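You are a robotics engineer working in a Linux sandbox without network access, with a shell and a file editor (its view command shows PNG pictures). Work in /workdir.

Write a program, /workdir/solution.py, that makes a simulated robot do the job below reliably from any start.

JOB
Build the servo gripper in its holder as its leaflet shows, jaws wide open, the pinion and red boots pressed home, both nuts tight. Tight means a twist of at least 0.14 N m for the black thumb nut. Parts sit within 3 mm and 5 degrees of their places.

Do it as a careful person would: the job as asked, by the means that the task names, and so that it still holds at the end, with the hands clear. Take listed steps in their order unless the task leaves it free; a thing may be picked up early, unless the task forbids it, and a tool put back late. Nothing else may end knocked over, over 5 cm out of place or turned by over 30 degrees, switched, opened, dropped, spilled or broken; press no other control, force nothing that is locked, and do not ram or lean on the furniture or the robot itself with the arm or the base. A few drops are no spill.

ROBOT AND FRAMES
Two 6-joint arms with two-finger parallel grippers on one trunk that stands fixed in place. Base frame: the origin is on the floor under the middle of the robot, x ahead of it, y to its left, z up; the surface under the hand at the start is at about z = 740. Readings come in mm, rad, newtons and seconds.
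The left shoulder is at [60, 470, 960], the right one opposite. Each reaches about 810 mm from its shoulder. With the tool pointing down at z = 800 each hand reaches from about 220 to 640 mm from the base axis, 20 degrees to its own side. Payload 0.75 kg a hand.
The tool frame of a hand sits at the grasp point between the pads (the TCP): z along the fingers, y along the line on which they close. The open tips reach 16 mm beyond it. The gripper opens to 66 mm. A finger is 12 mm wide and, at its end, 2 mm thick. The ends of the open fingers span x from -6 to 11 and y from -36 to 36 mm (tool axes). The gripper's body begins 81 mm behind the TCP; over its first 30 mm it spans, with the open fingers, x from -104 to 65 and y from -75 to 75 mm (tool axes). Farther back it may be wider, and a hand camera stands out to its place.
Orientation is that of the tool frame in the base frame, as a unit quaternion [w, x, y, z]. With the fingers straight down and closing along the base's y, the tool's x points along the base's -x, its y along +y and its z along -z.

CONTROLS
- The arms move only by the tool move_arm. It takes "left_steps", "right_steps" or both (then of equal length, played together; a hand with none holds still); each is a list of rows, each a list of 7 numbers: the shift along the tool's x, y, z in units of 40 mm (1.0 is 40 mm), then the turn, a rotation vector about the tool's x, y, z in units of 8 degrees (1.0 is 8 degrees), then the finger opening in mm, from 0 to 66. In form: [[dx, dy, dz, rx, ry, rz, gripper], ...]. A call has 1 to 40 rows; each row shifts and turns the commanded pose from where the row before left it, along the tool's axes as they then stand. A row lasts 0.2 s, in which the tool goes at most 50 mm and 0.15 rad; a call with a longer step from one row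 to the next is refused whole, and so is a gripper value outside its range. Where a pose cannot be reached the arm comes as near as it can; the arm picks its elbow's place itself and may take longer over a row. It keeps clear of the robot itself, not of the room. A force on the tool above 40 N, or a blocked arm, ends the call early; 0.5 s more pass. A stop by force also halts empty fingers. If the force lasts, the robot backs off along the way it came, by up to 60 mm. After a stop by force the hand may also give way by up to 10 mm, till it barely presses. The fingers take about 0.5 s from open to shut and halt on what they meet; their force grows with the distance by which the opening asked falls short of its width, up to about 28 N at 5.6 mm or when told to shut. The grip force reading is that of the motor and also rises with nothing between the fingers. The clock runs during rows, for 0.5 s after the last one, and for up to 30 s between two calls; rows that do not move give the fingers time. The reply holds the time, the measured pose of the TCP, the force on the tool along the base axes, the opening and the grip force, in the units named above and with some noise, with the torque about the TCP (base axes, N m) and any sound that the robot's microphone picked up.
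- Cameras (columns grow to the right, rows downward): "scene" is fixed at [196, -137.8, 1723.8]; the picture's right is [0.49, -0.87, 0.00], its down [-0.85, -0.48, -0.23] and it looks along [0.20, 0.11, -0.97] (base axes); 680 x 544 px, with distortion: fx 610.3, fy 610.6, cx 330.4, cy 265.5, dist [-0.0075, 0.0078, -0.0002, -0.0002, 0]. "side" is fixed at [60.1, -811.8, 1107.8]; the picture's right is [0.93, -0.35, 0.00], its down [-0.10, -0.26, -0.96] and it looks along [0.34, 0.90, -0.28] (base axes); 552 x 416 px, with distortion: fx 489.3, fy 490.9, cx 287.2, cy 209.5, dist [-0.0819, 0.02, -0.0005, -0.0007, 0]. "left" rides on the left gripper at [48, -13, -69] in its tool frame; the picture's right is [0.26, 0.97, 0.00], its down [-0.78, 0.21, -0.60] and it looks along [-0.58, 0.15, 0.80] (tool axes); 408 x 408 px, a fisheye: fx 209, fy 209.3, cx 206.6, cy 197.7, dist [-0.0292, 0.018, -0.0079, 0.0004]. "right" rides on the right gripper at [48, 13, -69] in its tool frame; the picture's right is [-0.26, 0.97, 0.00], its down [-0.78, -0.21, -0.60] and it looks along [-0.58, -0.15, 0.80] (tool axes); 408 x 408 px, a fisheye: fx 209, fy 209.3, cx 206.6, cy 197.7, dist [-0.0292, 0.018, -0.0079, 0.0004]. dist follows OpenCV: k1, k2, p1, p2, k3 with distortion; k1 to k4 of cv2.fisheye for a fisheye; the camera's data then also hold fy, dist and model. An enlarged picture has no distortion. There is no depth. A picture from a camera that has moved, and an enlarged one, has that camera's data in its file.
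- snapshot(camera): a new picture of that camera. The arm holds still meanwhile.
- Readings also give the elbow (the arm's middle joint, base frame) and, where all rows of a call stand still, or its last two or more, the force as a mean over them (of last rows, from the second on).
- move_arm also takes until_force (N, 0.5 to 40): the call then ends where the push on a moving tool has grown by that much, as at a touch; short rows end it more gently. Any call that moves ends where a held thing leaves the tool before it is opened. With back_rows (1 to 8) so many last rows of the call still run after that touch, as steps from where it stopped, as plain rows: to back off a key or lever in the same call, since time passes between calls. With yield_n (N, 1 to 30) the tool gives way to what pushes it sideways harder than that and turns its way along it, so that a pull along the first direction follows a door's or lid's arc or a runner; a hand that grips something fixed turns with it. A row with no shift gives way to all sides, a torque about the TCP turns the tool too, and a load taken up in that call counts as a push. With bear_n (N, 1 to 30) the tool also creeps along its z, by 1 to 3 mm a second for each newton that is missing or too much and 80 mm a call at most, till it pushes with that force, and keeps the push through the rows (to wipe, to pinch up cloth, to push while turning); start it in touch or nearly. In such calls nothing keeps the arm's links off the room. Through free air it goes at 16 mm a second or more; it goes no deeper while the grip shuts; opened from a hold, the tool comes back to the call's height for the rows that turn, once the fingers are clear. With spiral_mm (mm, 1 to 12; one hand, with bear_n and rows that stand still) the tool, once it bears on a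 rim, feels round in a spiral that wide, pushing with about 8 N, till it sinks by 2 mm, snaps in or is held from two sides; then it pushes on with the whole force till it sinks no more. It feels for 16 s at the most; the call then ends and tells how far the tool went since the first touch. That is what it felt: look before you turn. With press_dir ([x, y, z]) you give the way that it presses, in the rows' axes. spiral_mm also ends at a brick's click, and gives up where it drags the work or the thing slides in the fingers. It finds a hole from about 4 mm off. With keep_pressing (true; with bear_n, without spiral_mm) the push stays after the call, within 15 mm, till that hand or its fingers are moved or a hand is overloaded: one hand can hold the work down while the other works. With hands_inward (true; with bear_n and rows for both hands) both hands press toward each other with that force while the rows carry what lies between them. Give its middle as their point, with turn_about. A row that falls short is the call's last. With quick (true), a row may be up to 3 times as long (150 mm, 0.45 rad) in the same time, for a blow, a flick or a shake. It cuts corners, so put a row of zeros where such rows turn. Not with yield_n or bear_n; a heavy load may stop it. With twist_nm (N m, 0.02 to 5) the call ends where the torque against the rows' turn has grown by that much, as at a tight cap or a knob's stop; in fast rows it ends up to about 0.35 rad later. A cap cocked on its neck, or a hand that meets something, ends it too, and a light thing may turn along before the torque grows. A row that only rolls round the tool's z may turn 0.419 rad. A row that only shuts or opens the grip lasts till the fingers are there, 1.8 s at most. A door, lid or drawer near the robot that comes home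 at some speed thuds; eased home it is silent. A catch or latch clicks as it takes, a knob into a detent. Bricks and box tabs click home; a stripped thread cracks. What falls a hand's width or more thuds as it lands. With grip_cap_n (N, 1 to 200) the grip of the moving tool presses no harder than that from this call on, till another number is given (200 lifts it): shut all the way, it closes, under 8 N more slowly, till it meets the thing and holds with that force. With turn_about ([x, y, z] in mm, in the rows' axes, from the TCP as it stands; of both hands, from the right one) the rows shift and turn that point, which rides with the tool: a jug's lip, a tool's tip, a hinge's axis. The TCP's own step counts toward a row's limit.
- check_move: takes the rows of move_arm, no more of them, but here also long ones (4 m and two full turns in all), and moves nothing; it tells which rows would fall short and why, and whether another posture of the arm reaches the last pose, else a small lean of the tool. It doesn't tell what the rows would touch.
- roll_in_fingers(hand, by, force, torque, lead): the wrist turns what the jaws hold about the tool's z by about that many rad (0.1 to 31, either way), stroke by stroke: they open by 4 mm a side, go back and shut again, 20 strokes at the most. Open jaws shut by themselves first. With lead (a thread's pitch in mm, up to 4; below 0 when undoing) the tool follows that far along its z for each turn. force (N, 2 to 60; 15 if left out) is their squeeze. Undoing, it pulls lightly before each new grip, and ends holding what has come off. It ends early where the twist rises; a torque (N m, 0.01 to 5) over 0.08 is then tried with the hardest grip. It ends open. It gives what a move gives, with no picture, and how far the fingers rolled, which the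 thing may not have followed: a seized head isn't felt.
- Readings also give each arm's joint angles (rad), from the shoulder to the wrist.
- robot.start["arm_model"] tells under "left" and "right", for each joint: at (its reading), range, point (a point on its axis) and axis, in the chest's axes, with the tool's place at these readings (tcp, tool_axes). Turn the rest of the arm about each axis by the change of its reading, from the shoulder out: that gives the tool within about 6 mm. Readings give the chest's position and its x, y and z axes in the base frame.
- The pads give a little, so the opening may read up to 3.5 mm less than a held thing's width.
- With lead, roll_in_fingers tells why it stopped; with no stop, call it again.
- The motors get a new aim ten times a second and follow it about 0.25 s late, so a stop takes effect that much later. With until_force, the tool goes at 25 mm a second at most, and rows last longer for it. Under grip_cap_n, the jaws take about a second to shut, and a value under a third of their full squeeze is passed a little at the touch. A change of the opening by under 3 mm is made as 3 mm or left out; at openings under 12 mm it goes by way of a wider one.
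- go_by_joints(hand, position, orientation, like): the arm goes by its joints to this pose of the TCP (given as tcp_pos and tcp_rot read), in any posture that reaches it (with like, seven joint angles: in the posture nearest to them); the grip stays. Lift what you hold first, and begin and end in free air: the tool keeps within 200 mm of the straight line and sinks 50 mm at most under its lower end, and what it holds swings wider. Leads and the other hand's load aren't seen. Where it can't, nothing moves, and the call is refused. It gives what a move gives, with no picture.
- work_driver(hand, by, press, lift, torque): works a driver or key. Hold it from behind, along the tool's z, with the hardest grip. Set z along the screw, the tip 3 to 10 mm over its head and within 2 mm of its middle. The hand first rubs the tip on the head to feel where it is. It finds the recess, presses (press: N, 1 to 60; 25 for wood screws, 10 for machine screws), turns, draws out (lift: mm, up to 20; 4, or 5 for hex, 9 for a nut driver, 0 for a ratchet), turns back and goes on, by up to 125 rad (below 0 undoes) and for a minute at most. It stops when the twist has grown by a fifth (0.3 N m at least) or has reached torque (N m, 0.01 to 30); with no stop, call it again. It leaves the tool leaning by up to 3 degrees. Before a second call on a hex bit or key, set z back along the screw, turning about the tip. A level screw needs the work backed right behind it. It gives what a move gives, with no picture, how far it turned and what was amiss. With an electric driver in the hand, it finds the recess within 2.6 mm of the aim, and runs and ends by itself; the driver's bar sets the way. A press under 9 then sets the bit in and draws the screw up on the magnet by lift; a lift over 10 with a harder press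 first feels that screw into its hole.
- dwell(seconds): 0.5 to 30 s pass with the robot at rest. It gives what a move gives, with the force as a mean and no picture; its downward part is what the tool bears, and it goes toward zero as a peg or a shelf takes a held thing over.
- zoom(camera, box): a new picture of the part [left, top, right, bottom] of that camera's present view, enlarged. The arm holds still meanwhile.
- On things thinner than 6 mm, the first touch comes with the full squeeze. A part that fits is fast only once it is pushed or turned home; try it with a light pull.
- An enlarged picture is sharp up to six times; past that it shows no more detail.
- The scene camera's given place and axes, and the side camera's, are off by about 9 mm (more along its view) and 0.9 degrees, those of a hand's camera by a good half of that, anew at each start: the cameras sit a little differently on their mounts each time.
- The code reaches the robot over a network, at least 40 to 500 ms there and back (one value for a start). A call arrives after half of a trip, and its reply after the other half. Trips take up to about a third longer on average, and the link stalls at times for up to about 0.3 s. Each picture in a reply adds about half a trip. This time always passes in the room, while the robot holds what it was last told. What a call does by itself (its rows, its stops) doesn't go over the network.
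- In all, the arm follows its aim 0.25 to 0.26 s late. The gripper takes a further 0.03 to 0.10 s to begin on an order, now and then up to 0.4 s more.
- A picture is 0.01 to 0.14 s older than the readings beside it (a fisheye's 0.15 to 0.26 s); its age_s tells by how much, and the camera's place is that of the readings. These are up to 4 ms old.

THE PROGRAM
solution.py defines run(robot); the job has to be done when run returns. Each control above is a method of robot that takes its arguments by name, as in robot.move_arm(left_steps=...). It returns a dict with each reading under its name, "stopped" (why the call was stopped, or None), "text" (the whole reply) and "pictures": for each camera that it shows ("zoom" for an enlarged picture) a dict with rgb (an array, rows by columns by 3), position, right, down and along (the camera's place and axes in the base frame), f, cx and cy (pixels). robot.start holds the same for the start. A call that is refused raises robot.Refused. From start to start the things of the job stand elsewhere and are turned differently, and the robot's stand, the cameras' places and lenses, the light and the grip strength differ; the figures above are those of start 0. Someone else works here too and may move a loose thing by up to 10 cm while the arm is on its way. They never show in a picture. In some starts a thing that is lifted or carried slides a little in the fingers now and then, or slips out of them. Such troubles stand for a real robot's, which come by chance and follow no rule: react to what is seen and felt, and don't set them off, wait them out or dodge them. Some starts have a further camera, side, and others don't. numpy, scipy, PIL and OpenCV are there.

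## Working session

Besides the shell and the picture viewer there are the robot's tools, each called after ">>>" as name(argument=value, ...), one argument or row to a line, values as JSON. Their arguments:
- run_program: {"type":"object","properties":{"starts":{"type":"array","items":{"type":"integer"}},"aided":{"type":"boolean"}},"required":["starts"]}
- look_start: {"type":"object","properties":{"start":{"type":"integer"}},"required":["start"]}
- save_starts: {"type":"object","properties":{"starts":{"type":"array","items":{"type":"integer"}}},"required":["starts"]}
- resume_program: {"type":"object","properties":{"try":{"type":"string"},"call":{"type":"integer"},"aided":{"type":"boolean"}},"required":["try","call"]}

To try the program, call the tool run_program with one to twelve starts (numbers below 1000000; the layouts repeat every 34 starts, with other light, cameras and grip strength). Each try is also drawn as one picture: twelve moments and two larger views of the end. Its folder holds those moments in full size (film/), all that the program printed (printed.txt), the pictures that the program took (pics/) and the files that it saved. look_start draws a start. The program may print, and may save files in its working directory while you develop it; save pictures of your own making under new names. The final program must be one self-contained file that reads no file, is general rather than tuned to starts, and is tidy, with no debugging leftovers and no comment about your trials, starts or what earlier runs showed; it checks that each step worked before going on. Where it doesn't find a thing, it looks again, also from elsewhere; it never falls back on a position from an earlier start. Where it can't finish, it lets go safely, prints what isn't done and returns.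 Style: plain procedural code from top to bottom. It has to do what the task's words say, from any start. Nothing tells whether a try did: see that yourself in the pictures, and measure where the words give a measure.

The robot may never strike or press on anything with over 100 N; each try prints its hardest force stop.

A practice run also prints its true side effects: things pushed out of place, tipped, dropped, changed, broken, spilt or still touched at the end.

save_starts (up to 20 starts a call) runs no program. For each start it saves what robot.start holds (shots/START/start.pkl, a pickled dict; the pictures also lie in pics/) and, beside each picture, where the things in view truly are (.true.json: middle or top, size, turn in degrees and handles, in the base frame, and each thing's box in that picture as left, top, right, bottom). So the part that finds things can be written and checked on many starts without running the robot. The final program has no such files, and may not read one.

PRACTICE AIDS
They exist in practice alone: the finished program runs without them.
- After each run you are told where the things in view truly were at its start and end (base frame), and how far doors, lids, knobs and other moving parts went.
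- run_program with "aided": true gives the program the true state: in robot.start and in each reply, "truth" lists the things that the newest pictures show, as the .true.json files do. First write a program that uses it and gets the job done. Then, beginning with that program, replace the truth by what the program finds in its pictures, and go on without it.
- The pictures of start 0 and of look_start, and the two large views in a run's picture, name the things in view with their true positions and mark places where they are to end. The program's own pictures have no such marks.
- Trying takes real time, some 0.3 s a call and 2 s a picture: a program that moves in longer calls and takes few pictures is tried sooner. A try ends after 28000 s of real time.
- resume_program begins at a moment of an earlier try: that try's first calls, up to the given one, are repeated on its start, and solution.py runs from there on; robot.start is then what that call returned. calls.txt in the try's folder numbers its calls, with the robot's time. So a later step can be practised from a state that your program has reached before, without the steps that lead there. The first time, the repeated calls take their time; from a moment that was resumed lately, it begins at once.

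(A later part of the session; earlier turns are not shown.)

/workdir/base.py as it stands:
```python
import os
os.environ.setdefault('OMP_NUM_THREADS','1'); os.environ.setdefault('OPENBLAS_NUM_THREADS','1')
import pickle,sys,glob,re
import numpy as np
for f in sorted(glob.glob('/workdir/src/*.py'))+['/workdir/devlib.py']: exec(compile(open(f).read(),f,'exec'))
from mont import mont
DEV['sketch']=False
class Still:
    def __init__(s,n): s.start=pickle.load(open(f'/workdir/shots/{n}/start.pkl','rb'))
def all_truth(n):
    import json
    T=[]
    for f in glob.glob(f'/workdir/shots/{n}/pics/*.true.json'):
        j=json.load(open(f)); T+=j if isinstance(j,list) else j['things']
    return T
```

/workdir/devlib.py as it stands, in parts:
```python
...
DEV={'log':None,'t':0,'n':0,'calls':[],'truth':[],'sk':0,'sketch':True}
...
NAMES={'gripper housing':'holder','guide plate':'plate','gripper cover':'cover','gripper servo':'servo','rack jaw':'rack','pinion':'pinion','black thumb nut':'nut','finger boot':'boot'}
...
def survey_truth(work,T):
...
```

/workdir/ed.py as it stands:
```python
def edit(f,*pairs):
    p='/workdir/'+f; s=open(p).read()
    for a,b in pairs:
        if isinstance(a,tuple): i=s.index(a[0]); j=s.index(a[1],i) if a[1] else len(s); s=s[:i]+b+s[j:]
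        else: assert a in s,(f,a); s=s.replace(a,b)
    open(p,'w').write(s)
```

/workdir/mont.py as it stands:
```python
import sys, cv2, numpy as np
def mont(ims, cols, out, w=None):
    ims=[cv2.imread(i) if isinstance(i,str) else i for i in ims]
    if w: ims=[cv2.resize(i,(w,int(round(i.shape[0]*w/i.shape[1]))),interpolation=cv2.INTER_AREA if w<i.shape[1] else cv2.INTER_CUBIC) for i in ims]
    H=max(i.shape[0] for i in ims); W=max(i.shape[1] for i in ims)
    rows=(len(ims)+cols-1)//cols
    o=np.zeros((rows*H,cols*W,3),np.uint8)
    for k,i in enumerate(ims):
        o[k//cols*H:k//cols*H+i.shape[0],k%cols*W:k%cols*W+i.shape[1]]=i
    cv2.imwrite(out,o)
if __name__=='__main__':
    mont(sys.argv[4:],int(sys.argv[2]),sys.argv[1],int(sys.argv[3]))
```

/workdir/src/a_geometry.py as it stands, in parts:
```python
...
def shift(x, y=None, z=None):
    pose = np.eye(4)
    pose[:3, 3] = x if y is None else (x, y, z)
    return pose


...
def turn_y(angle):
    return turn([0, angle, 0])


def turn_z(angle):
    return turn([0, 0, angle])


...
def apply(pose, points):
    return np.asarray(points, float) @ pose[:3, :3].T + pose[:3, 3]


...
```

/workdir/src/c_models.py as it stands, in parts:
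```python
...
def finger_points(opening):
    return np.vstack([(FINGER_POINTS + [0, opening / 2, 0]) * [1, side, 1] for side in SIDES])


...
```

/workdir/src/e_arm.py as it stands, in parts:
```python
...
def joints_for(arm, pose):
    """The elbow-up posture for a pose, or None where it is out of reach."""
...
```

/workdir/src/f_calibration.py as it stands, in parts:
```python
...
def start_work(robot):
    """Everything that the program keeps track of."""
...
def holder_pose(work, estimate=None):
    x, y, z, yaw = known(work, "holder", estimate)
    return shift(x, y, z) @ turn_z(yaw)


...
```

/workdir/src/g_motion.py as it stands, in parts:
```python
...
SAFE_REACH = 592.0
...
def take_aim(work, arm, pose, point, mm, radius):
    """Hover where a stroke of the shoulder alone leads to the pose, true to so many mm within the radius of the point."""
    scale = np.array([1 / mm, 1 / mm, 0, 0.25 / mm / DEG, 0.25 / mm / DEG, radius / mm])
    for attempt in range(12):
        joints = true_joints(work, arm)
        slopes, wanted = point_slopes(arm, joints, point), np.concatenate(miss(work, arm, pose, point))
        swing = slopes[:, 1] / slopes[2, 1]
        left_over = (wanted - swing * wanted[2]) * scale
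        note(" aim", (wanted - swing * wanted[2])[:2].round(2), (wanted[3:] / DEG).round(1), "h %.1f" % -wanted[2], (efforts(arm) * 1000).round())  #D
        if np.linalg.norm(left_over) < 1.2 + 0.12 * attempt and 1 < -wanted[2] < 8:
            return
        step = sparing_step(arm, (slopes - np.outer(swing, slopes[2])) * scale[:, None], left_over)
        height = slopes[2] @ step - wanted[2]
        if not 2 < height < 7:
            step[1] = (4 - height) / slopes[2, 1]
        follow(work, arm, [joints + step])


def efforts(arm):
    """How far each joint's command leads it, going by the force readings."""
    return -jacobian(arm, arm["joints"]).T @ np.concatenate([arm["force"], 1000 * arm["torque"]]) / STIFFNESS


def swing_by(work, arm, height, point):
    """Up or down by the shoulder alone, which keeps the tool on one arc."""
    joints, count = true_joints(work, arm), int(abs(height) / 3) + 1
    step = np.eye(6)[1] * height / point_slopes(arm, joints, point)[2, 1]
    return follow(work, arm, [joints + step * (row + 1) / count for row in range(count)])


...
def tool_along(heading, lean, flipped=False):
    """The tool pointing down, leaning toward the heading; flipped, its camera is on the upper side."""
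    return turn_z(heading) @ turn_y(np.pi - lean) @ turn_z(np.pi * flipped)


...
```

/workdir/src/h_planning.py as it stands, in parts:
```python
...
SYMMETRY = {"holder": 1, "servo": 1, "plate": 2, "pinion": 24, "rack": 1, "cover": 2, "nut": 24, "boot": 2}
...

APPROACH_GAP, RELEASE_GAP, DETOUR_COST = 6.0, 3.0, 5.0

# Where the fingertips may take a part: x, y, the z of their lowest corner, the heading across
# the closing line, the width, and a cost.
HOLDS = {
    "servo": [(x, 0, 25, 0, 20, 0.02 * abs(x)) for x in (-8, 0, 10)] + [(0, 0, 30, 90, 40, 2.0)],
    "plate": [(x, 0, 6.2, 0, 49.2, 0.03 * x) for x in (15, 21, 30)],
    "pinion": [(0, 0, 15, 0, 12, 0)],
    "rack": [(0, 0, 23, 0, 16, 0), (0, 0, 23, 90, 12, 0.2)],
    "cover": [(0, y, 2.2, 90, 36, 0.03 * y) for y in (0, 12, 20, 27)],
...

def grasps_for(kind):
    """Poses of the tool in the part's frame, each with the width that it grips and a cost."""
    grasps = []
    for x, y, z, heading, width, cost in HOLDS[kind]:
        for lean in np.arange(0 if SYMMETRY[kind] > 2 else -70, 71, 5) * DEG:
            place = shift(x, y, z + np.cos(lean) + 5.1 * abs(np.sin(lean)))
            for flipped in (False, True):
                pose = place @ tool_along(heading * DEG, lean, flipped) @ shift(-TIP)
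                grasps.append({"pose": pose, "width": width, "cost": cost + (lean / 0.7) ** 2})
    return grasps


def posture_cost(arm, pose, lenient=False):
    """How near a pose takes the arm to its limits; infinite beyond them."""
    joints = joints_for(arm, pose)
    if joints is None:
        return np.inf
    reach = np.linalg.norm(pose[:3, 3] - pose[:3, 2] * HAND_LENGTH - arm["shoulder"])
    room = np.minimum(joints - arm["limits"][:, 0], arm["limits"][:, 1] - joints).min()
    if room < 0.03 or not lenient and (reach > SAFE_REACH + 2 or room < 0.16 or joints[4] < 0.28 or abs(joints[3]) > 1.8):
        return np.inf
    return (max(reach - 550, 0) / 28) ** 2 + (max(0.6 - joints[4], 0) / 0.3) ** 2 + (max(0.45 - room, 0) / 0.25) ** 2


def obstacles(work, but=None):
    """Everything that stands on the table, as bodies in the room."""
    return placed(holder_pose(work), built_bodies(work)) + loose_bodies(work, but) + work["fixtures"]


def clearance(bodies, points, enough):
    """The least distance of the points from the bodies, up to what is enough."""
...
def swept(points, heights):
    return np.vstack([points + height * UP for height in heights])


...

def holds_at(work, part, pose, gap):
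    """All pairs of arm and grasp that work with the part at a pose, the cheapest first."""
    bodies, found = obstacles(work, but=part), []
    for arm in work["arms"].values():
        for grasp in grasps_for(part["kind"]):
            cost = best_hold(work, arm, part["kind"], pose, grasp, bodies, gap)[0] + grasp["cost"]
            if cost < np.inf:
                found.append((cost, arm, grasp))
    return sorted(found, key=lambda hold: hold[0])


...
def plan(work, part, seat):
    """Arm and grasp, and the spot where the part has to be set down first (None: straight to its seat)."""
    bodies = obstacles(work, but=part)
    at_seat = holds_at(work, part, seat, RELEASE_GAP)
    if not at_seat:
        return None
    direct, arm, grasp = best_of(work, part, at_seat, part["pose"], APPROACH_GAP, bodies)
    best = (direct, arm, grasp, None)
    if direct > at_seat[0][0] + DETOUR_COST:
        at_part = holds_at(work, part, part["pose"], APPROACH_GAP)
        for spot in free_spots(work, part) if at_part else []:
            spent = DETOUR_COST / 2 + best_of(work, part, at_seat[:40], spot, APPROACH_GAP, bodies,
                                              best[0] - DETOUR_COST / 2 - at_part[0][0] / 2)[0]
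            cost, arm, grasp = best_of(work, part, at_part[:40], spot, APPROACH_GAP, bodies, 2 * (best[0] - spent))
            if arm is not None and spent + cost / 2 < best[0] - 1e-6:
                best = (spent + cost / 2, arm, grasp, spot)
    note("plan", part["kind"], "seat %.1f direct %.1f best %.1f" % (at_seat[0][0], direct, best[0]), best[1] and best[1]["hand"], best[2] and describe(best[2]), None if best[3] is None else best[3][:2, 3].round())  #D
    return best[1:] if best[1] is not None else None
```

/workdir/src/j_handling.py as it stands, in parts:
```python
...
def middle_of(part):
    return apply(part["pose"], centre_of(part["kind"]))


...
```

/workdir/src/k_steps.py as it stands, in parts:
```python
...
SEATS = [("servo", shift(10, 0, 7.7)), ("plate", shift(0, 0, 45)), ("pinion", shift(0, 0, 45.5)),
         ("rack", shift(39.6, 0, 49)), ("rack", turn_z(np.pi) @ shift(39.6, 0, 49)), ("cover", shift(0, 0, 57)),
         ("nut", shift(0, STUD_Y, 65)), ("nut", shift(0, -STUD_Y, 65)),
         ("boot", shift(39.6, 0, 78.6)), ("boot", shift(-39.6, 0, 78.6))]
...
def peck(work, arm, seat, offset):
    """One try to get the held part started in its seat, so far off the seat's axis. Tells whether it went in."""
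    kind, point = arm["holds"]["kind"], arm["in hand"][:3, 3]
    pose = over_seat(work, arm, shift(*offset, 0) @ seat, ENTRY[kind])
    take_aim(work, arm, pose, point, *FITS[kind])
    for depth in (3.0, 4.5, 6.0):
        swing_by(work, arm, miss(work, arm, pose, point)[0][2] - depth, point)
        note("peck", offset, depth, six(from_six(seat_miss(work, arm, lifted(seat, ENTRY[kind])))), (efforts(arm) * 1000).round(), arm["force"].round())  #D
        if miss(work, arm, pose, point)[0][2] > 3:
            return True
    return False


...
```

```bash
cd /workdir && cat t8.py; ls shots/1 shots/1/pics; python3 - <<'E'
from base import *
for n in range(20):
    T=all_truth(n); S={}
    for t in T:
        if t['name'] in NAMES: S[(NAMES[t['name']],tuple(t['centre'][:2]))]=t['yaw']
    far=sorted([(round(min(np.hypot(c[0]-60,c[1]-s) for s in(470,-470))),k,int(c[0]),int(c[1])) for (k,c),y in S.items()])[::-1]
    print(n,len(S),[f for f in far if f[1]=='holder'],far[:3])
E
```

```text
from base import *
import time
for n in map(int,sys.argv[1:]):
    work=start_work(Still(n)); survey_truth(work,all_truth(n)); print('start',n,work['estimate'][:2],len(work['parts']))
    for kind,seat in SEATS:
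        c=[p for p in work['parts'] if p['kind']==kind and p['state']=='loose']
        if not c: work['parts'].append(dict(kind=kind,state='built',seat=seat)); continue
        t=time.time(); r=plan(work,c[0],holder_pose(work)@seat); 
        if r is None: print('  NONE',kind)
        if time.time()-t>3: print('   slow %.1f'%(time.time()-t))
        c[0].update(state='built',seat=seat)
shots/1:
pics
start.pkl

shots/1/pics:
000_left.json
000_left.png
000_left.true.json
000_right.json
000_right.png
000_right.true.json
000_scene.json
000_scene.png
000_scene.true.json
000_side.json
000_side.png
000_side.true.json
0 11 [(594, 'holder', 485, -55)] [(679, 'nut', 594, -50), (598, 'plate', 519, 86), (594, 'holder', 485, -55)]
1 10 [] [(686, 'rack', 572, 13), (657, 'boot', 596, -90), (581, 'plate', 536, 136)]
2 11 [(630, 'holder', 485, -5)] [(630, 'holder', 485, -5), (586, 'nut', 521, -109), (551, 'plate', 494, 130)]
3 11 [(605, 'holder', 535, 95)] [(691, 'plate', 597, -35), (605, 'holder', 535, 95), (596, 'rack', 595, 208)]
4 11 [(665, 'holder', 535, -5)] [(704, 'nut', 641, -72), (665, 'holder', 535, -5), (616, 'plate', 561, 111)]
5 11 [(535, 'holder', 485, 145)] [(664, 'nut', 577, 54), (643, 'servo', 515, -15), (623, 'boot', 513, 43)]
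6 11 [(630, 'holder', 485, -5)] [(694, 'boot', 583, 14), (630, 'holder', 485, -5), (621, 'nut', 551, 89)]
7 11 [(631, 'holder', 535, -55)] [(743, 'rack', 646, -13), (631, 'holder', 535, -55), (582, 'nut', 409, -4)]
8 11 [(601, 'holder', 485, 45)] [(662, 'pinion', 559, -35), (616, 'cover', 566, -118), (601, 'holder', 485, 45)]
9 10 [] [(627, 'plate', 544, 72), (624, 'servo', 579, -124), (519, 'boot', 350, -40)]
10 11 [(601, 'holder', 485, 45)] [(690, 'cover', 595, 35), (687, 'nut', 597, -42), (615, 'boot', 509, -50)]
11 11 [(601, 'holder', 485, 45)] [(695, 'servo', 588, 18), (646, 'boot', 590, 100), (601, 'holder', 485, 45)]
12 10 [] [(668, 'nut', 569, -37), (632, 'plate', 557, 80), (559, 'cover', 529, -166)]
13 11 [(594, 'holder', 485, -55)] [(645, 'rack', 550, 50), (645, 'nut', 591, -104), (594, 'holder', 485, -55)]
14 11 [(567, 'holder', 485, 95)] [(699, 'pinion', 593, -17), (644, 'boot', 529, -28), (567, 'holder', 485, 95)]
15 11 [(594, 'holder', 485, -55)] [(666, 'servo', 574, 47), (661, 'nut', 608, 100), (594, 'holder', 485, -55)]
16 10 [] [(661, 'pinion', 647, -167), (622, 'nut', 559, 98), (590, 'servo', 423, -5)]
17 11 [(601, 'holder', 485, 45)] [(673, 'rack', 577, 39), (662, 'nut', 603, -91), (601, 'holder', 485, 45)]
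18 11 [(631, 'holder', 535, -55)] [(653, 'plate', 591, 90), (631, 'holder', 535, -55), (607, 'nut', 621, -239)]
19 11 [(701, 'holder', 585, -5)] [(720, 'pinion', 681, -106), (701, 'holder', 585, -5), (681, 'plate', 653, 136)]
```

```bash
cd /workdir && python3 - <<'E'
from ed import edit
edit('src/h_planning.py',
('''    "plate": [(x, 0, 6.2, 0, 49.2, 0.03 * x) for x in (15, 21, 30)],
''','''    "plate": [(x, 0, 6.2, 0, 49.2, 0.03 * x) for x in (15, 21, 30)] + [(48.2, 0, 5, 90, 3.5, 3.0)]
             + [(0, STUD_Y, 5.5, heading, 16, 1.5 + abs(heading - 90) / 25) for heading in (70, 90, 110)],
'''),
(('def grasps_for','def posture_cost'),'''def grasps_in(frame, holds, leans):
    grasps = []
    for x, y, z, heading, width, cost in holds:
        for lean in leans * DEG:
            place = frame @ shift(x, y, z + np.cos(lean) + 5.1 * abs(np.sin(lean)))
            for flipped in (False, True):
                pose = place @ tool_along(heading * DEG, lean, flipped) @ shift(-TIP)
                grasps.append({"pose": pose, "width": width, "cost": cost + (lean / 0.7) ** 2})
    return grasps


def grasps_for(kind, to_build):
    """Poses of the tool in the part's frame, each with the width that it grips and a cost."""
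    grasps = grasps_in(np.eye(4), HOLDS[kind], np.arange(0 if SYMMETRY[kind] > 2 else -70, 71, 5))
    if kind == "boot" and not to_build:
        grasps += grasps_in(turn_y(np.pi / 2), [(-12, 0, -6, 0, 22.8, 0), (-12, 0, -6, 90, 24, 2)], np.arange(-70, 71, 10))
    return grasps


'''),
('def holds_at(work, part, pose, gap):','def holds_at(work, part, pose, gap, to_build):'),
('grasps_for(part["kind"]):','grasps_for(part["kind"], to_build):'),
('holds_at(work, part, seat, RELEASE_GAP)','holds_at(work, part, seat, RELEASE_GAP, True)'),
('holds_at(work, part, part["pose"], APPROACH_GAP)','holds_at(work, part, part["pose"], APPROACH_GAP, False)'),
('reach > SAFE_REACH + 2','reach > SAFE_REACH + 6'),
)
edit('src/g_motion.py',(('def efforts','def swing_by'),''),(', (efforts(arm) * 1000).round())  #D',')  #D'))
edit('src/k_steps.py',('(efforts(arm) * 1000).round(), ',''))
E
cat > t8.py <<'E'
from base import *
import time
HOLD={1:None}
for n in map(int,sys.argv[1:]):
    T=all_truth(n)
    if not any(t['name']=='gripper housing' for t in T): continue
    work=start_work(Still(n)); survey_truth(work,T); print('start',n,work['estimate'][:2],len(work['parts']))
    work['mat room']=np.zeros((300,420)); work['mat room'][40:260,120:380]=60
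    for kind,seat in SEATS:
        c=[p for p in work['parts'] if p['kind']==kind and p['state']=='loose']
        if not c: work['parts'].append(dict(kind=kind,state='built',seat=seat)); continue
        t=time.time(); r=plan(work,c[0],holder_pose(work)@seat); 
        if r is None: print('  NONE',kind,c[0]['pose'][:2,3])
        if time.time()-t>6: print('   slow %.1f'%(time.time()-t))
        c[0].update(state='built',seat=seat)
E
(python3 t8.py 0 2 3 4 5 6 7 8 > /tmp/a.txt &  python3 t8.py 10 11 13 14 15 17 18 19 > /tmp/b.txt; wait); cat /tmp/a.txt /tmp/b.txt | grep -v 'None$' | cut -c1-150; grep -A11 'start 19\|start 4' /tmp/[ab].txt | cut -c12-150
```

```text
start 0 [485. -55.] 10
  NONE nut [594. -50.]
0 0 plan boot seat 0.1 direct inf best 5.3 right at [-3. 0. 12.] z [-0.94 0. 0.34] x [-0.34 0. -0.94] [300. -111.]
start 2 [485.  -5.] 10
0 0 plan boot seat 0.4 direct inf best 5.1 left at [-4. 0. 12.] z [-0.98 0. 0.17] x [0.17 0. 0.98] [281. 97.]
start 3 [535.  95.] 10
  NONE plate [597. -35.]
0 0 plan rack seat 0.2 direct inf best 2.8 right at [0. 0. 24.] z [-0.09 0. -1. ] x [1. 0. -0.09] [319. -40.]
0 0 plan boot seat 0.2 direct inf best 5.2 left at [-3. 0. 12.] z [-0.94 0. 0.34] x [0.34 0. 0.94] [283. 95.]
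start 4 [535.  -5.] 10
0 0 plan rack seat 1.4 direct inf best 4.1 left at [0. 0. 25.] z [0.17 0. -0.98] x [0.98 0. 0.17] [324. 218.]
  NONE nut [641. -72.]
0 0 plan boot seat 1.3 direct inf best 5.4 left at [-4. 0. 12.] z [-0.98 0. 0.17] x [0.17 0. 0.98] [334. 12.]
start 5 [485. 145.] 10
  NONE nut [577.  54.]
start 6 [485.  -5.] 10
0 0 plan boot seat 0.3 direct inf best 5.6 right at [-4. 0. 12.] z [-0.98 0. 0.17] x [-0.17 0. -0.98] [301. -111.]
  NONE boot [586.91  25.35]
start 7 [535. -55.] 10
  NONE rack [646.42 -39.29]
0 0 plan rack seat 2.1 direct inf best 5.2 left at [0. 0. 24.] z [0. 0. -1.] x [-1. 0. -0.] [310. 48.]
start 8 [485.  45.] 10
start 10 [485.  45.] 10
0 0 plan servo seat 2.7 direct inf best 5.9 right at [0. 0. 28.] z [-0.34 0. -0.94] x [-0.94 0. 0.34] [380. 0.]
  NONE cover [595.  35.]
start 11 [485.  45.] 10
  NONE servo [588.  18.]
0 0 plan boot seat 0.1 direct inf best 7.5 left at [-3. 0. 12.] z [-0.87 0.5 -0. ] x [0.5 0.87 0. ] [333. 48.]
start 13 [485. -55.] 10
0 0 plan rack seat 0.1 direct inf best 3.0 left at [0. 0. 26.] z [-0.42 0. -0.91] x [-0.91 0. 0.42] [348. -40.]
start 14 [485.  95.] 10
0 0 plan pinion seat 0.1 direct 5.4 best 5.1 right at [0. 0. 19.] z [0.71 0. -0.71] x [-0.71 0. -0.71] [335. 45.]
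0 0 plan boot seat 0.0 direct inf best 8.5 right at [-2. 0. 12.] z [-0.77 -0.64 -0. ] x [-0.64 0.77 0. ] [279. 100.]
start 15 [485. -55.] 10
0 0 plan servo seat 2.3 direct inf best 8.2 left at [0. 0. 34.] z [-0. -0.57 -0.82] x [-0. -0.82 0.57] [395. 120.]
0 0 plan rack seat 0.1 direct inf best 3.0 right at [0. 0. 26.] z [0.34 0. -0.94] x [0.94 0. 0.34] [396. -65.]
start 17 [485.  45.] 10
0 0 plan servo seat 2.7 direct inf best 6.0 right at [0. 0. 28.] z [0.34 0. -0.94] x [0.94 0. 0.34] [290. -90.]
  NONE rack [586.46  63.53]
start 18 [535. -55.] 10
  NONE plate [591.  90.]
0 0 plan boot seat 0.5 direct inf best 5.6 right at [-4. 0. 12.] z [-0.98 0. 0.17] x [-0.17 0. -0.98] [280. -98.]
start 19 [585.  -5.] 10
  NONE servo [426. -51.]
  NONE plate [653. 136.]
  NONE pinion [ 681. -106.]
0 0 plan rack seat 2.5 direct inf best 5.9 left at [0. 0. 25.] z [0.17 0. -0.98] x [-0.98 0. -0.17] [302. -25.]
0 0 plan rack seat 3.0 direct inf best 6.5 left at [0. 0. 24.] z [0.09 0. -1. ] x [1. 0. 0.09] [329. 84.]
  NONE cover [ 514. -184.]
  NONE boot [ 559.31 -110.45]
  NONE boot [ 395.87 -173.94]
start 4 [535.  -5.] 10
0 0 plan servo seat 4.7 direct 5.0 best 5.0 right at [0. 0. 34.] z [0. 0.57 -0.82] x [-0. 0.82 0.57] None
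0 0 plan plate seat 2.7 direct 4.6 best 4.6 left at [0. 33. 9.] z [-0. -0.57 -0.82] x [-0. -0.82 0.57] None
0 0 plan pinion seat 1.0 direct 1.1 best 1.1 right at [0. 0. 18.] z [0.5 0. -0.87] x [0.87 0. 0.5 ] None
0 0 plan rack seat 1.2 direct 1.4 best 1.4 right at [0. 0. 26.] z [0. 0.5 -0.87] x [-0. 0.87 0.5 ] None
0 0 plan rack seat 1.4 direct inf best 4.1 left at [0. 0. 25.] z [0.17 0. -0.98] x [0.98 0. 0.17] [324. 218.]
0 0 plan cover seat 2.6 direct 4.1 best 4.1 right at [0. 27. 6.] z [-0. -0.5 -0.87] x [-0. -0.87 0.5 ] None
0 0 plan nut seat 1.5 direct 2.6 best 2.6 right at [0. 0. 11.] z [0.57 0. -0.82] x [-0.82 0. -0.57] None
0 0 plan nut seat 0.6 direct inf best inf None None None
  NONE nut [641. -72.]
0 0 plan boot seat 1.3 direct inf best 5.4 left at [-4. 0. 12.] z [-0.98 0. 0.17] x [0.17 0. 0.98] [334. 12.]
0 0 plan boot seat 1.5 direct 3.5 best 3.5 left at [0. 0. 14.] z [-0.91 0. -0.42] x [0.42 0. -0.91] None

start 19 [585.  -5.] 10
  NONE servo [426. -51.]
0 0 plan plate seat 4.5 direct inf best inf None None None
  NONE plate [653. 136.]
0 0 plan pinion seat 2.2 direct inf best inf None None None
  NONE pinion [ 681. -106.]
0 0 plan rack seat 2.5 direct inf best 5.9 left at [0. 0. 25.] z [0.17 0. -0.98] x [-0.98 0. -0.17] [302. -25.]
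0 0 plan rack seat 3.0 direct inf best 6.5 left at [0. 0. 24.] z [0.09 0. -1. ] x [1. 0. 0.09] [329. 84.]
  NONE cover [ 514. -184.]
0 0 plan nut seat 3.7 direct 5.1 best 5.1 right at [0. 0. 11.] z [0.71 0. -0.71] x [-0.71 0. -0.71] None
0 0 plan nut seat 1.1 direct 2.1 best 2.1 left at [0. 0. 11.] z [0.57 0. -0.82] x [-0.82 0. -0.57] None
  NONE boot [ 559.31 -110.45]/workdir/src/h_planning.py:162: RuntimeWarning: invalid value encountered in scalar subtract
  cost, arm, grasp = best_of(work, part, at_part[:40], spot, APPROACH_GAP, bodies, 2 * (best[0] - spent))
/workdir/src/h_planning.py:162: RuntimeWarning: invalid value encountered in scalar subtract
  cost, arm, grasp = best_of(work, part, at_part[:40], spot, APPROACH_GAP, bodies, 2 * (best[0] - spent))
```

```bash
cd /workdir && cat > t24.py <<'E'
from base import *
def diag(work,part,pose,gap,to_build):
    bodies=obstacles(work,but=part); kind=part['kind']; R=[]
    for arm in work['arms'].values():
        for g in grasps_for(kind,to_build):
            for k in range(SYMMETRY[kind]):
                P=pose@turn_z(2*np.pi*k/SYMMETRY[kind])@g['pose']
                reach=np.linalg.norm(P[:3,3]-P[:3,2]*HAND_LENGTH-arm['shoulder'])
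                if reach>604 or P[2,2]>-.2: continue
                q=joints_for(arm,P); room=np.minimum(q-arm['limits'][:,0],arm['limits'][:,1]-q).min()
                hand,fing=apply(P,HAND_POINTS),apply(P,finger_points(g['width']+2*gap))
                ot=hand[:,2].min()-740; ft=fing[:,2].min()-740
                if ot<0: continue
                hr=clearance(bodies+[(SHAPES[kind],pose)],swept(hand,(0,30)),25); fr=clearance(bodies,swept(fing,(0,10,25)),5); ow=clearance([(SHAPES[kind],pose)],swept(fing,(0,10,25)),2)
                v=max(reach-598,0)+max(12-ot,0)+max(9-hr,0)+3*max(.9-fr,0)+3*max(1.2-ow,0)+3*max(.5-ft,0)+50*max(.16-room,0)+50*max(.28-q[4],0)+20*max(abs(q[3])-1.8,0)
                R.append((v,arm['hand'],'reach %.0f table %.0f ftab %.1f hand %.0f fing %.1f own %.1f room %.2f q4 %.2f q5 %.2f lean %.0f w %.0f'%(reach,ot,ft,hr,fr,ow,room,q[3],q[4],np.arccos(-P[2,2])/DEG,g['width'])))
    R.sort(key=lambda r:r[0])
    for r in R[:2]: print('     %.1f'%r[0],*r[1:])
    if not R: print('     nothing in reach')
DEV['log']=open('/dev/null','w')
for n in map(int,sys.argv[1:]):
    T=all_truth(n)
    work=start_work(Still(n)); survey_truth(work,T); print('start',n,work['estimate'][:2])
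    for kind,seat in SEATS:
        c=[p for p in work['parts'] if p['kind']==kind and p['state']=='loose']; p=c[0]
        if not holds_at(work,p,holder_pose(work)@seat,RELEASE_GAP,True): print('  SEAT',kind); diag(work,p,holder_pose(work)@seat,RELEASE_GAP,True)
        if not holds_at(work,p,p['pose'],APPROACH_GAP,False): print('  PART',kind,middle_of(p).round()); diag(work,p,p['pose'],APPROACH_GAP,False)
        p.update(state='built',seat=seat)
E
(python3 t24.py 0 3 4 5 6 7 > /tmp/a.txt &  python3 t24.py 10 11 17 18 19 > /tmp/b.txt; wait); cat /tmp/a.txt /tmp/b.txt
```

```text
start 0 [485. -55.]
  PART nut [594. -50. 747.]
     3.9 right reach 562 table 11 ftab 7.0 hand 9 fing 5.0 own 2.0 room 0.11 q4 1.07 q5 0.69 lean 50 w 21
     4.3 right reach 585 table 42 ftab 7.0 hand 10 fing 5.0 own 2.0 room 0.07 q4 0.30 q5 0.81 lean 30 w 21
start 3 [535.  95.]
start 4 [535.  -5.]
  PART nut [641. -72. 747.]
     1.6 right reach 562 table 19 ftab 7.0 hand 11 fing 5.0 own 2.0 room 0.13 q4 0.56 q5 0.38 lean 45 w 21
     1.8 right reach 552 table 11 ftab 7.0 hand 9 fing 5.0 own 2.0 room 0.15 q4 0.93 q5 0.27 lean 50 w 21
start 5 [485. 145.]
  PART nut [577.  54. 747.]
     6.4 left reach 565 table 42 ftab 7.0 hand 3 fing 5.0 own 2.0 room 0.17 q4 0.26 q5 0.68 lean 30 w 21
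     7.4 right reach 579 table 11 ftab 7.0 hand 20 fing 5.0 own 2.0 room 0.03 q4 0.28 q5 0.29 lean 50 w 21
start 6 [485.  -5.]
  PART boot [583.  14. 749.]
     28.1 right reach 598 table 25 ftab 5.4 hand -0 fing -1.7 own 2.0 room -0.06 q4 0.53 q5 0.80 lean 40 w 23
     28.1 right reach 598 table 25 ftab 5.4 hand -0 fing -1.7 own 2.0 room -0.06 q4 0.53 q5 0.80 lean 40 w 23
start 7 [535. -55.]
  PART rack [646. -14. 764.]
     18.2 right reach 593 table 35 ftab 23.0 hand -1 fing 4.2 own 2.0 room -0.01 q4 -0.56 q5 0.64 lean 45 w 12
     20.6 right reach 582 table 27 ftab 23.0 hand -5 fing 2.3 own 2.0 room 0.04 q4 -0.78 q5 0.52 lean 50 w 12
start 10 [485.  45.]
  PART cover [595.  35. 744.]
     2.0 left reach 562 table 14 ftab 2.2 hand 10 fing 5.0 own 2.0 room 0.12 q4 0.92 q5 0.72 lean 45 w 36
     2.8 left reach 571 table 22 ftab 2.2 hand 12 fing 4.7 own 2.0 room 0.10 q4 0.74 q5 0.77 lean 40 w 36
start 11 [485.  45.]
  PART servo [588.  18. 761.]
     0.7 right reach 562 table 34 ftab 30.0 hand 22 fing 3.2 own 2.0 room 0.15 q4 0.63 q5 0.30 lean 50 w 40
     1.4 right reach 569 table 30 ftab 30.0 hand 14 fing 2.3 own 2.0 room 0.13 q4 0.41 q5 0.41 lean 45 w 40
start 17 [485.  45.]
  PART rack [577.  39. 764.]
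     0.3 left reach 573 table 61 ftab 23.0 hand 9 fing 5.0 own 2.0 room 0.16 q4 -0.41 q5 0.83 lean 30 w 12
     3.0 left reach 586 table 73 ftab 23.0 hand 9 fing 5.0 own 2.0 room 0.10 q4 -0.30 q5 0.97 lean 25 w 12
start 18 [535. -55.]
start 19 [585.  -5.]
  SEAT servo
     4.7 right reach 577 table 34 ftab 37.7 hand 25 fing 2.9 own 2.0 room 0.07 q4 -1.10 q5 0.82 lean 55 w 40
     4.9 right reach 580 table 25 ftab 37.7 hand 25 fing 1.7 own 2.0 room 0.06 q4 -0.95 q5 0.83 lean 50 w 40
  PART plate [653. 136. 746.]
     0.6 left reach 546 table 17 ftab 5.0 hand 25 fing 5.0 own 1.0 room 0.19 q4 -0.98 q5 0.72 lean 45 w 4
     0.6 left reach 551 table 18 ftab 5.0 hand 10 fing 5.0 own 1.0 room 0.18 q4 -0.82 q5 0.73 lean 40 w 4
  PART pinion [ 681. -106.  752.]
     2.8 right reach 566 table 19 ftab 15.0 hand 25 fing 5.0 own 2.0 room 0.10 q4 0.74 q5 0.32 lean 50 w 12
     3.2 right reach 573 table 27 ftab 15.0 hand 17 fing 5.0 own 2.0 room 0.10 q4 -0.10 q5 0.37 lean 45 w 12
  SEAT cover
     0.5 right reach 568 table 55 ftab 59.2 hand 25 fing 4.0 own 2.0 room 0.15 q4 -1.11 q5 0.85 lean 55 w 36
     0.6 right reach 571 table 46 ftab 59.2 hand 25 fing 4.3 own 2.0 room 0.15 q4 -0.97 q5 0.86 lean 50 w 36
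  SEAT boot
     1.8 right reach 582 table 84 ftab 87.6 hand 25 fing 5.0 own 2.0 room 0.12 q4 1.02 q5 1.05 lean 55 w 23
     1.8 right reach 582 table 84 ftab 87.6 hand 25 fing 5.0 own 2.0 room 0.12 q4 1.02 q5 1.05 lean 55 w 23
  SEAT boot
     3.2 left reach 585 table 62 ftab 87.6 hand 25 fing 5.0 own 2.0 room 0.10 q4 1.02 q5 1.04 lean 55 w 23
     3.2 left reach 585 table 62 ftab 87.6 hand 25 fing 5.0 own 2.0 room 0.10 q4 1.02 q5 1.04 lean 55 w 23
```

```bash
cd /workdir && python3 - <<'E'
from base import *
w=start_work(Still(0)); a=w['arms']['right']; print(a['limits']); print(w['arms']['left']['limits'])
for x,y,z,l in((594,-50,750,30),(594,-50,750,45),(646,-14,770,45),(583,14,750,40),(681,-106,756,45),(585,-15,780,50)):
    h=np.arctan2(y+470,x-60); P=shift(x,y,z)@tool_along(h,l*DEG)@shift(-TIP); print(x,y,l,joints_for(a,P))
print(Still(0).start['arm_model']['right'])
E
```

```text
[[-3.05  3.05]
 [-1.82  1.22]
 [ 0.03  3.11]
 [-3.05  3.05]
 [-1.83  2.2 ]
 [-3.05  3.05]]
[[-3.05  3.05]
 [-1.82  1.22]
 [ 0.03  3.11]
 [-3.05  3.05]
 [-1.83  2.2 ]
 [-3.05  3.05]]
594 -50 30 [ 0.67  1.1   0.83 -0.    0.69  0.  ]
594 -50 45 [ 0.67  0.99  1.19 -0.    0.18  0.  ]
646 -14 45 [ 0.66  1.24  0.58 -0.    0.53  0.  ]
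583 14 40 [ 0.75  1.15  0.79 -0.    0.5   0.  ]
681 -106 45 [ 0.53  1.13  0.86 -0.    0.37  0.  ]
585 -15 50 [ 0.71  0.96  1.18 -0.    0.13  0.  ]
{'at': [0.70756, 0.12165, 0.0, 1.56451, 0.00192, 1.47131, 0.70337], 'range': [[-3.05433, 3.05433], [-1.81514, 1.22173], [0.0, 0.0], [0.03491, 3.10669], [-3.05433, 3.05433], [-1.8326, 2.19911], [-3.05433, 3.05433]], 'point': [[60.0, -470.0, -48.0], [60.0, -470.0, 0.0], [60.0, -470.0, 0.0], [132.6, -407.9, 290.6], [283.6, -278.8, 267.5], [359.1, -214.2, 256.0], [357.7, -215.1, 151.3]], 'axis': [[0.0, 0.0, 1.0], [-0.65, 0.76, 0.0], [0.0, 0.0, 0.0], [-0.65, 0.76, 0.0], [0.7549, 0.6457, -0.1152], [-0.6498, 0.7601, 0.0019], [-0.0134, -0.0089, -0.9999]], 'slides': [False, False, False, False, False, False, False], 'tcp': [356.5, -216.0, 56.3], 'tool_axes': [[-0.9999, -0.0031, 0.0126], [-0.0032, 1.0, -0.0089], [-0.0126, -0.0089, -0.9999]]}
```

```bash
cd /workdir && python3 - <<'E'
from ed import edit
edit('src/h_planning.py',
(('    room = np.minimum(joints','def obstacles'),'''    room = (np.minimum(joints - arm["limits"][:, 0], arm["limits"][:, 1] - joints) / LIMIT_MARGINS).min()
    if room < 0.2 or not lenient and (reach > SAFE_REACH + 6 or room < 1 or joints[4] < 0.25 or abs(joints[3]) > 1.8):
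        return np.inf
    return (max(reach - 550, 0) / 28) ** 2 + (max(0.6 - joints[4], 0) / 0.3) ** 2 + (max(3 - room, 0) / 1.5) ** 2


'''),
('APPROACH_GAP, RELEASE_GAP, DETOUR_COST = 6.0, 3.0, 5.0\n','APPROACH_GAP, RELEASE_GAP, DETOUR_COST = 6.0, 3.0, 5.0\nLIMIT_MARGINS = np.array([0.16, 0.045, 0.16, 0.16, 0.16, 0.16])\n'),
('(48.2, 0, 5, 90, 3.5, 3.0)','(48.2, 0, 5.5, 90, 3.5, 3.0)'))
edit('t24.py',("room=np.minimum(q-arm['limits'][:,0],arm['limits'][:,1]-q).min()","room=(np.minimum(q-arm['limits'][:,0],arm['limits'][:,1]-q)/LIMIT_MARGINS).min()*.16"),('.28-q','.25-q'))
E
(python3 t24.py 0 2 3 4 5 6 7 8 > /tmp/a.txt &  python3 t24.py 10 11 13 14 15 17 18 19 > /tmp/b.txt; wait); cat /tmp/a.txt /tmp/b.txt
```

```text
start 0 [485. -55.]
start 2 [485.  -5.]
start 3 [535.  95.]
start 4 [535.  -5.]
start 5 [485. 145.]
  PART nut [577.  54. 747.]
     2.2 left reach 584 table 32 ftab 7.0 hand 7 fing 4.6 own 2.0 room 0.18 q4 0.61 q5 0.96 lean 35 w 21
     3.4 left reach 584 table 35 ftab 7.0 hand 6 fing 5.0 own 2.0 room 0.22 q4 -0.60 q5 0.93 lean 35 w 21
start 6 [485.  -5.]
  PART boot [583.  14. 749.]
     29.0 left reach 568 table 16 ftab 3.4 hand -5 fing -4.2 own 2.0 room 0.40 q4 -0.59 q5 0.56 lean 40 w 24
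     33.5 right reach 578 table 9 ftab 4.9 hand -6 fing -3.2 own 2.0 room 0.09 q4 0.94 q5 0.59 lean 50 w 23
start 7 [535. -55.]
  PART rack [646. -14. 764.]
     15.8 right reach 582 table 27 ftab 23.0 hand -5 fing 2.3 own 2.0 room 0.13 q4 -0.78 q5 0.52 lean 50 w 12
     19.4 right reach 593 table 35 ftab 23.0 hand -1 fing 4.2 own 2.0 room -0.03 q4 -0.56 q5 0.64 lean 45 w 12
start 8 [485.  45.]
start 10 [485.  45.]
start 11 [485.  45.]
start 13 [485. -55.]
start 14 [485.  95.]
start 15 [485. -55.]
start 17 [485.  45.]
start 18 [535. -55.]
start 19 [585.  -5.]
```

```bash
cd /workdir && python3 - <<'E'
from ed import edit
edit('src/h_planning.py',
(('def grasps_for','def posture_cost'),'''def askew_holds(x, z, length, width):
    """Holds at any heading on a box; they do only for moving it."""
    return [(x, 0, z, a, width * abs(np.cos(a * DEG)) + min(length, 10) * abs(np.sin(a * DEG)) if a % 90 else (width, length)[a // 90],
             3.0 if a % 90 else 0.5) for a in range(0, 180, 15)]


def grasps_for(kind, to_build):
    """Poses of the tool in the part's frame, each with the width that it grips and a cost."""
    grasps = grasps_in(np.eye(4), HOLDS[kind], np.arange(0 if SYMMETRY[kind] > 2 else -70, 71, 5))
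    if kind == "boot" and not to_build:
        grasps += grasps_in(turn_y(np.pi / 2), askew_holds(-12, -6, 24, 22.8), np.arange(-50, 51, 10))
    if kind == "rack" and not to_build:
        grasps += grasps_in(np.eye(4), askew_holds(0, 38, 12, 16), np.arange(-65, 66, 10))
    return grasps


'''))
edit('src/h_planning.py',(('def askew_holds','def grasps_for'),'''def askew_holds(x, z, length, width):
    """Holds at any heading on a box; they do only for moving it."""
    return [(x, 0, z, a, width * abs(np.cos(a * DEG)) + length * abs(np.sin(a * DEG)), 3.0 if a % 90 else 0.5)
            for a in range(0, 180, 15)]


'''))
E
sed -i 's/^    for kind,seat in SEATS:/    for p in work["parts"]:\n        if not holds_at(work,p,p["pose"],APPROACH_GAP,False): print("  AT FIRST",p["kind"]); diag(work,p,p["pose"],APPROACH_GAP,False)\n    for kind,seat in SEATS:/' t24.py; time python3 t24.py 5 6 7
```

```text
start 5 [485. 145.]
  PART nut [577.  54. 747.]
     2.2 left reach 584 table 32 ftab 7.0 hand 7 fing 4.6 own 2.0 room 0.18 q4 0.61 q5 0.96 lean 35 w 21
     3.4 left reach 584 table 35 ftab 7.0 hand 6 fing 5.0 own 2.0 room 0.22 q4 -0.60 q5 0.93 lean 35 w 21
start 6 [485.  -5.]
  AT FIRST boot
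     11.3 left reach 591 table 16 ftab 3.4 hand 25 fing 4.4 own 2.0 room -0.07 q4 0.66 q5 0.85 lean 40 w 32
     11.7 left reach 574 table 24 ftab 3.4 hand 13 fing -3.0 own 2.0 room 0.33 q4 0.57 q5 0.60 lean 40 w 33
  PART boot [583.  14. 749.]
     8.8 left reach 579 table 8 ftab 3.4 hand 12 fing 4.1 own 2.0 room 0.07 q4 0.99 q5 0.75 lean 50 w 32
     13.5 left reach 591 table 16 ftab 3.4 hand 7 fing 4.3 own 2.0 room -0.07 q4 0.66 q5 0.85 lean 40 w 32
start 7 [535. -55.]
real	0m19.720s
user	0m19.651s
sys	0m0.040s
```

```bash
cd /workdir && tail -2 runs/018_start3/calls.txt; ls runs/018_start3
```

```text
90 115.9 s zoom
91 116.1 s zoom
calls.txt
dbg
film
film.png
log.txt
pics
printed.txt
rec.pkl
solution.py
state_91.pkl
```

>>> resume_program(
  try="018_start3",
  call=91,
  aided=true,
)

```text
start 3: the program ran to its end; ended at 260 s after 113 calls; force stops 1, the hardest at 40 N; side effects: none; picture: runs/019_start3/film.png
truly, at the start (base frame, mm): gripper servo middle [372.0, 76.0, 761.0], turned -143.0 degrees; guide plate middle [597.0, -35.0, 746.0], turned -62.0 degrees; gripper cover middle [371.0, 242.0, 744.0], turned 56.0 degrees; rack jaw middle [595.0, 208.0, 765.0], turned -149.0 degrees; rack jaw middle [428.0, -77.0, 765.0], turned -157.0 degrees; pinion middle [314.0, -39.0, 752.0], turned -87.0 degrees; finger boot middle [421.0, 164.0, 749.0], turned -95.0 degrees; black thumb nut middle [304.0, 151.0, 748.0], turned -122.0 degrees; finger boot middle [513.0, 234.0, 749.0], turned 177.0 degrees; black thumb nut middle [452.0, 77.0, 748.0], turned 27.0 degrees; battery middle [336.0, -175.0, 747.0], turned -93.0 degrees; battery middle [378.0, -175.0, 747.0], turned -86.0 degrees; yellow gear motor middle [455.0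, -175.0, 751.0], turned -90.0 degrees; rover wheel middle [456.0, -255.0, 771.0], turned 0.0 degrees; bumper middle [353.0, -285.0, 749.0], turned -96.0 degrees; gripper housing middle [535.0, 95.0, 778.0], turned -90.0 degrees
truly, at the end (base frame, mm): gripper servo middle [536.0, 85.0, 769.0], turned -90.0 degrees; guide plate middle [536.0, 95.0, 792.0], turned -90.0 degrees; gripper cover middle [371.0, 242.0, 744.0], turned 56.0 degrees; rack jaw middle [595.0, 208.0, 765.0], turned -149.0 degrees; rack jaw middle [428.0, -77.0, 765.0], turned -157.0 degrees; pinion middle [536.0, 95.0, 798.0], turned -32.0 degrees; finger boot middle [421.0, 164.0, 749.0], turned -95.0 degrees; black thumb nut middle [304.0, 151.0, 748.0], turned -122.0 degrees; finger boot middle [513.0, 234.0, 749.0], turned 177.0 degrees; black thumb nut middle [452.0, 77.0, 748.0], turned 27.0 degrees; gripper housing middle [535.0, 95.0, 778.0], turned -90.0 degrees; leaflet middle [790.0, 33.0, 873.0], turned -92.0 degrees; spacer sleeve middle [360.0, -470.0, 754.0], turned 90.0 degrees; spacer sleeve middle [366.0, -420.0, 754.0], turned 90.0 degrees; yellow gear motor middle [455.0, -175.0, 751.0], turned -90.0 degrees; spacer sleeve middle [360.0, -370.0, 754.0], turned 90.0 degrees
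/workdir/src/h_planning.py:171: RuntimeWarning: invalid value encountered in scalar subtract
  cost, arm, grasp = best_of(work, part, at_part[:40], spot, APPROACH_GAP, bodies, 2 * (best[0] - spent))
```

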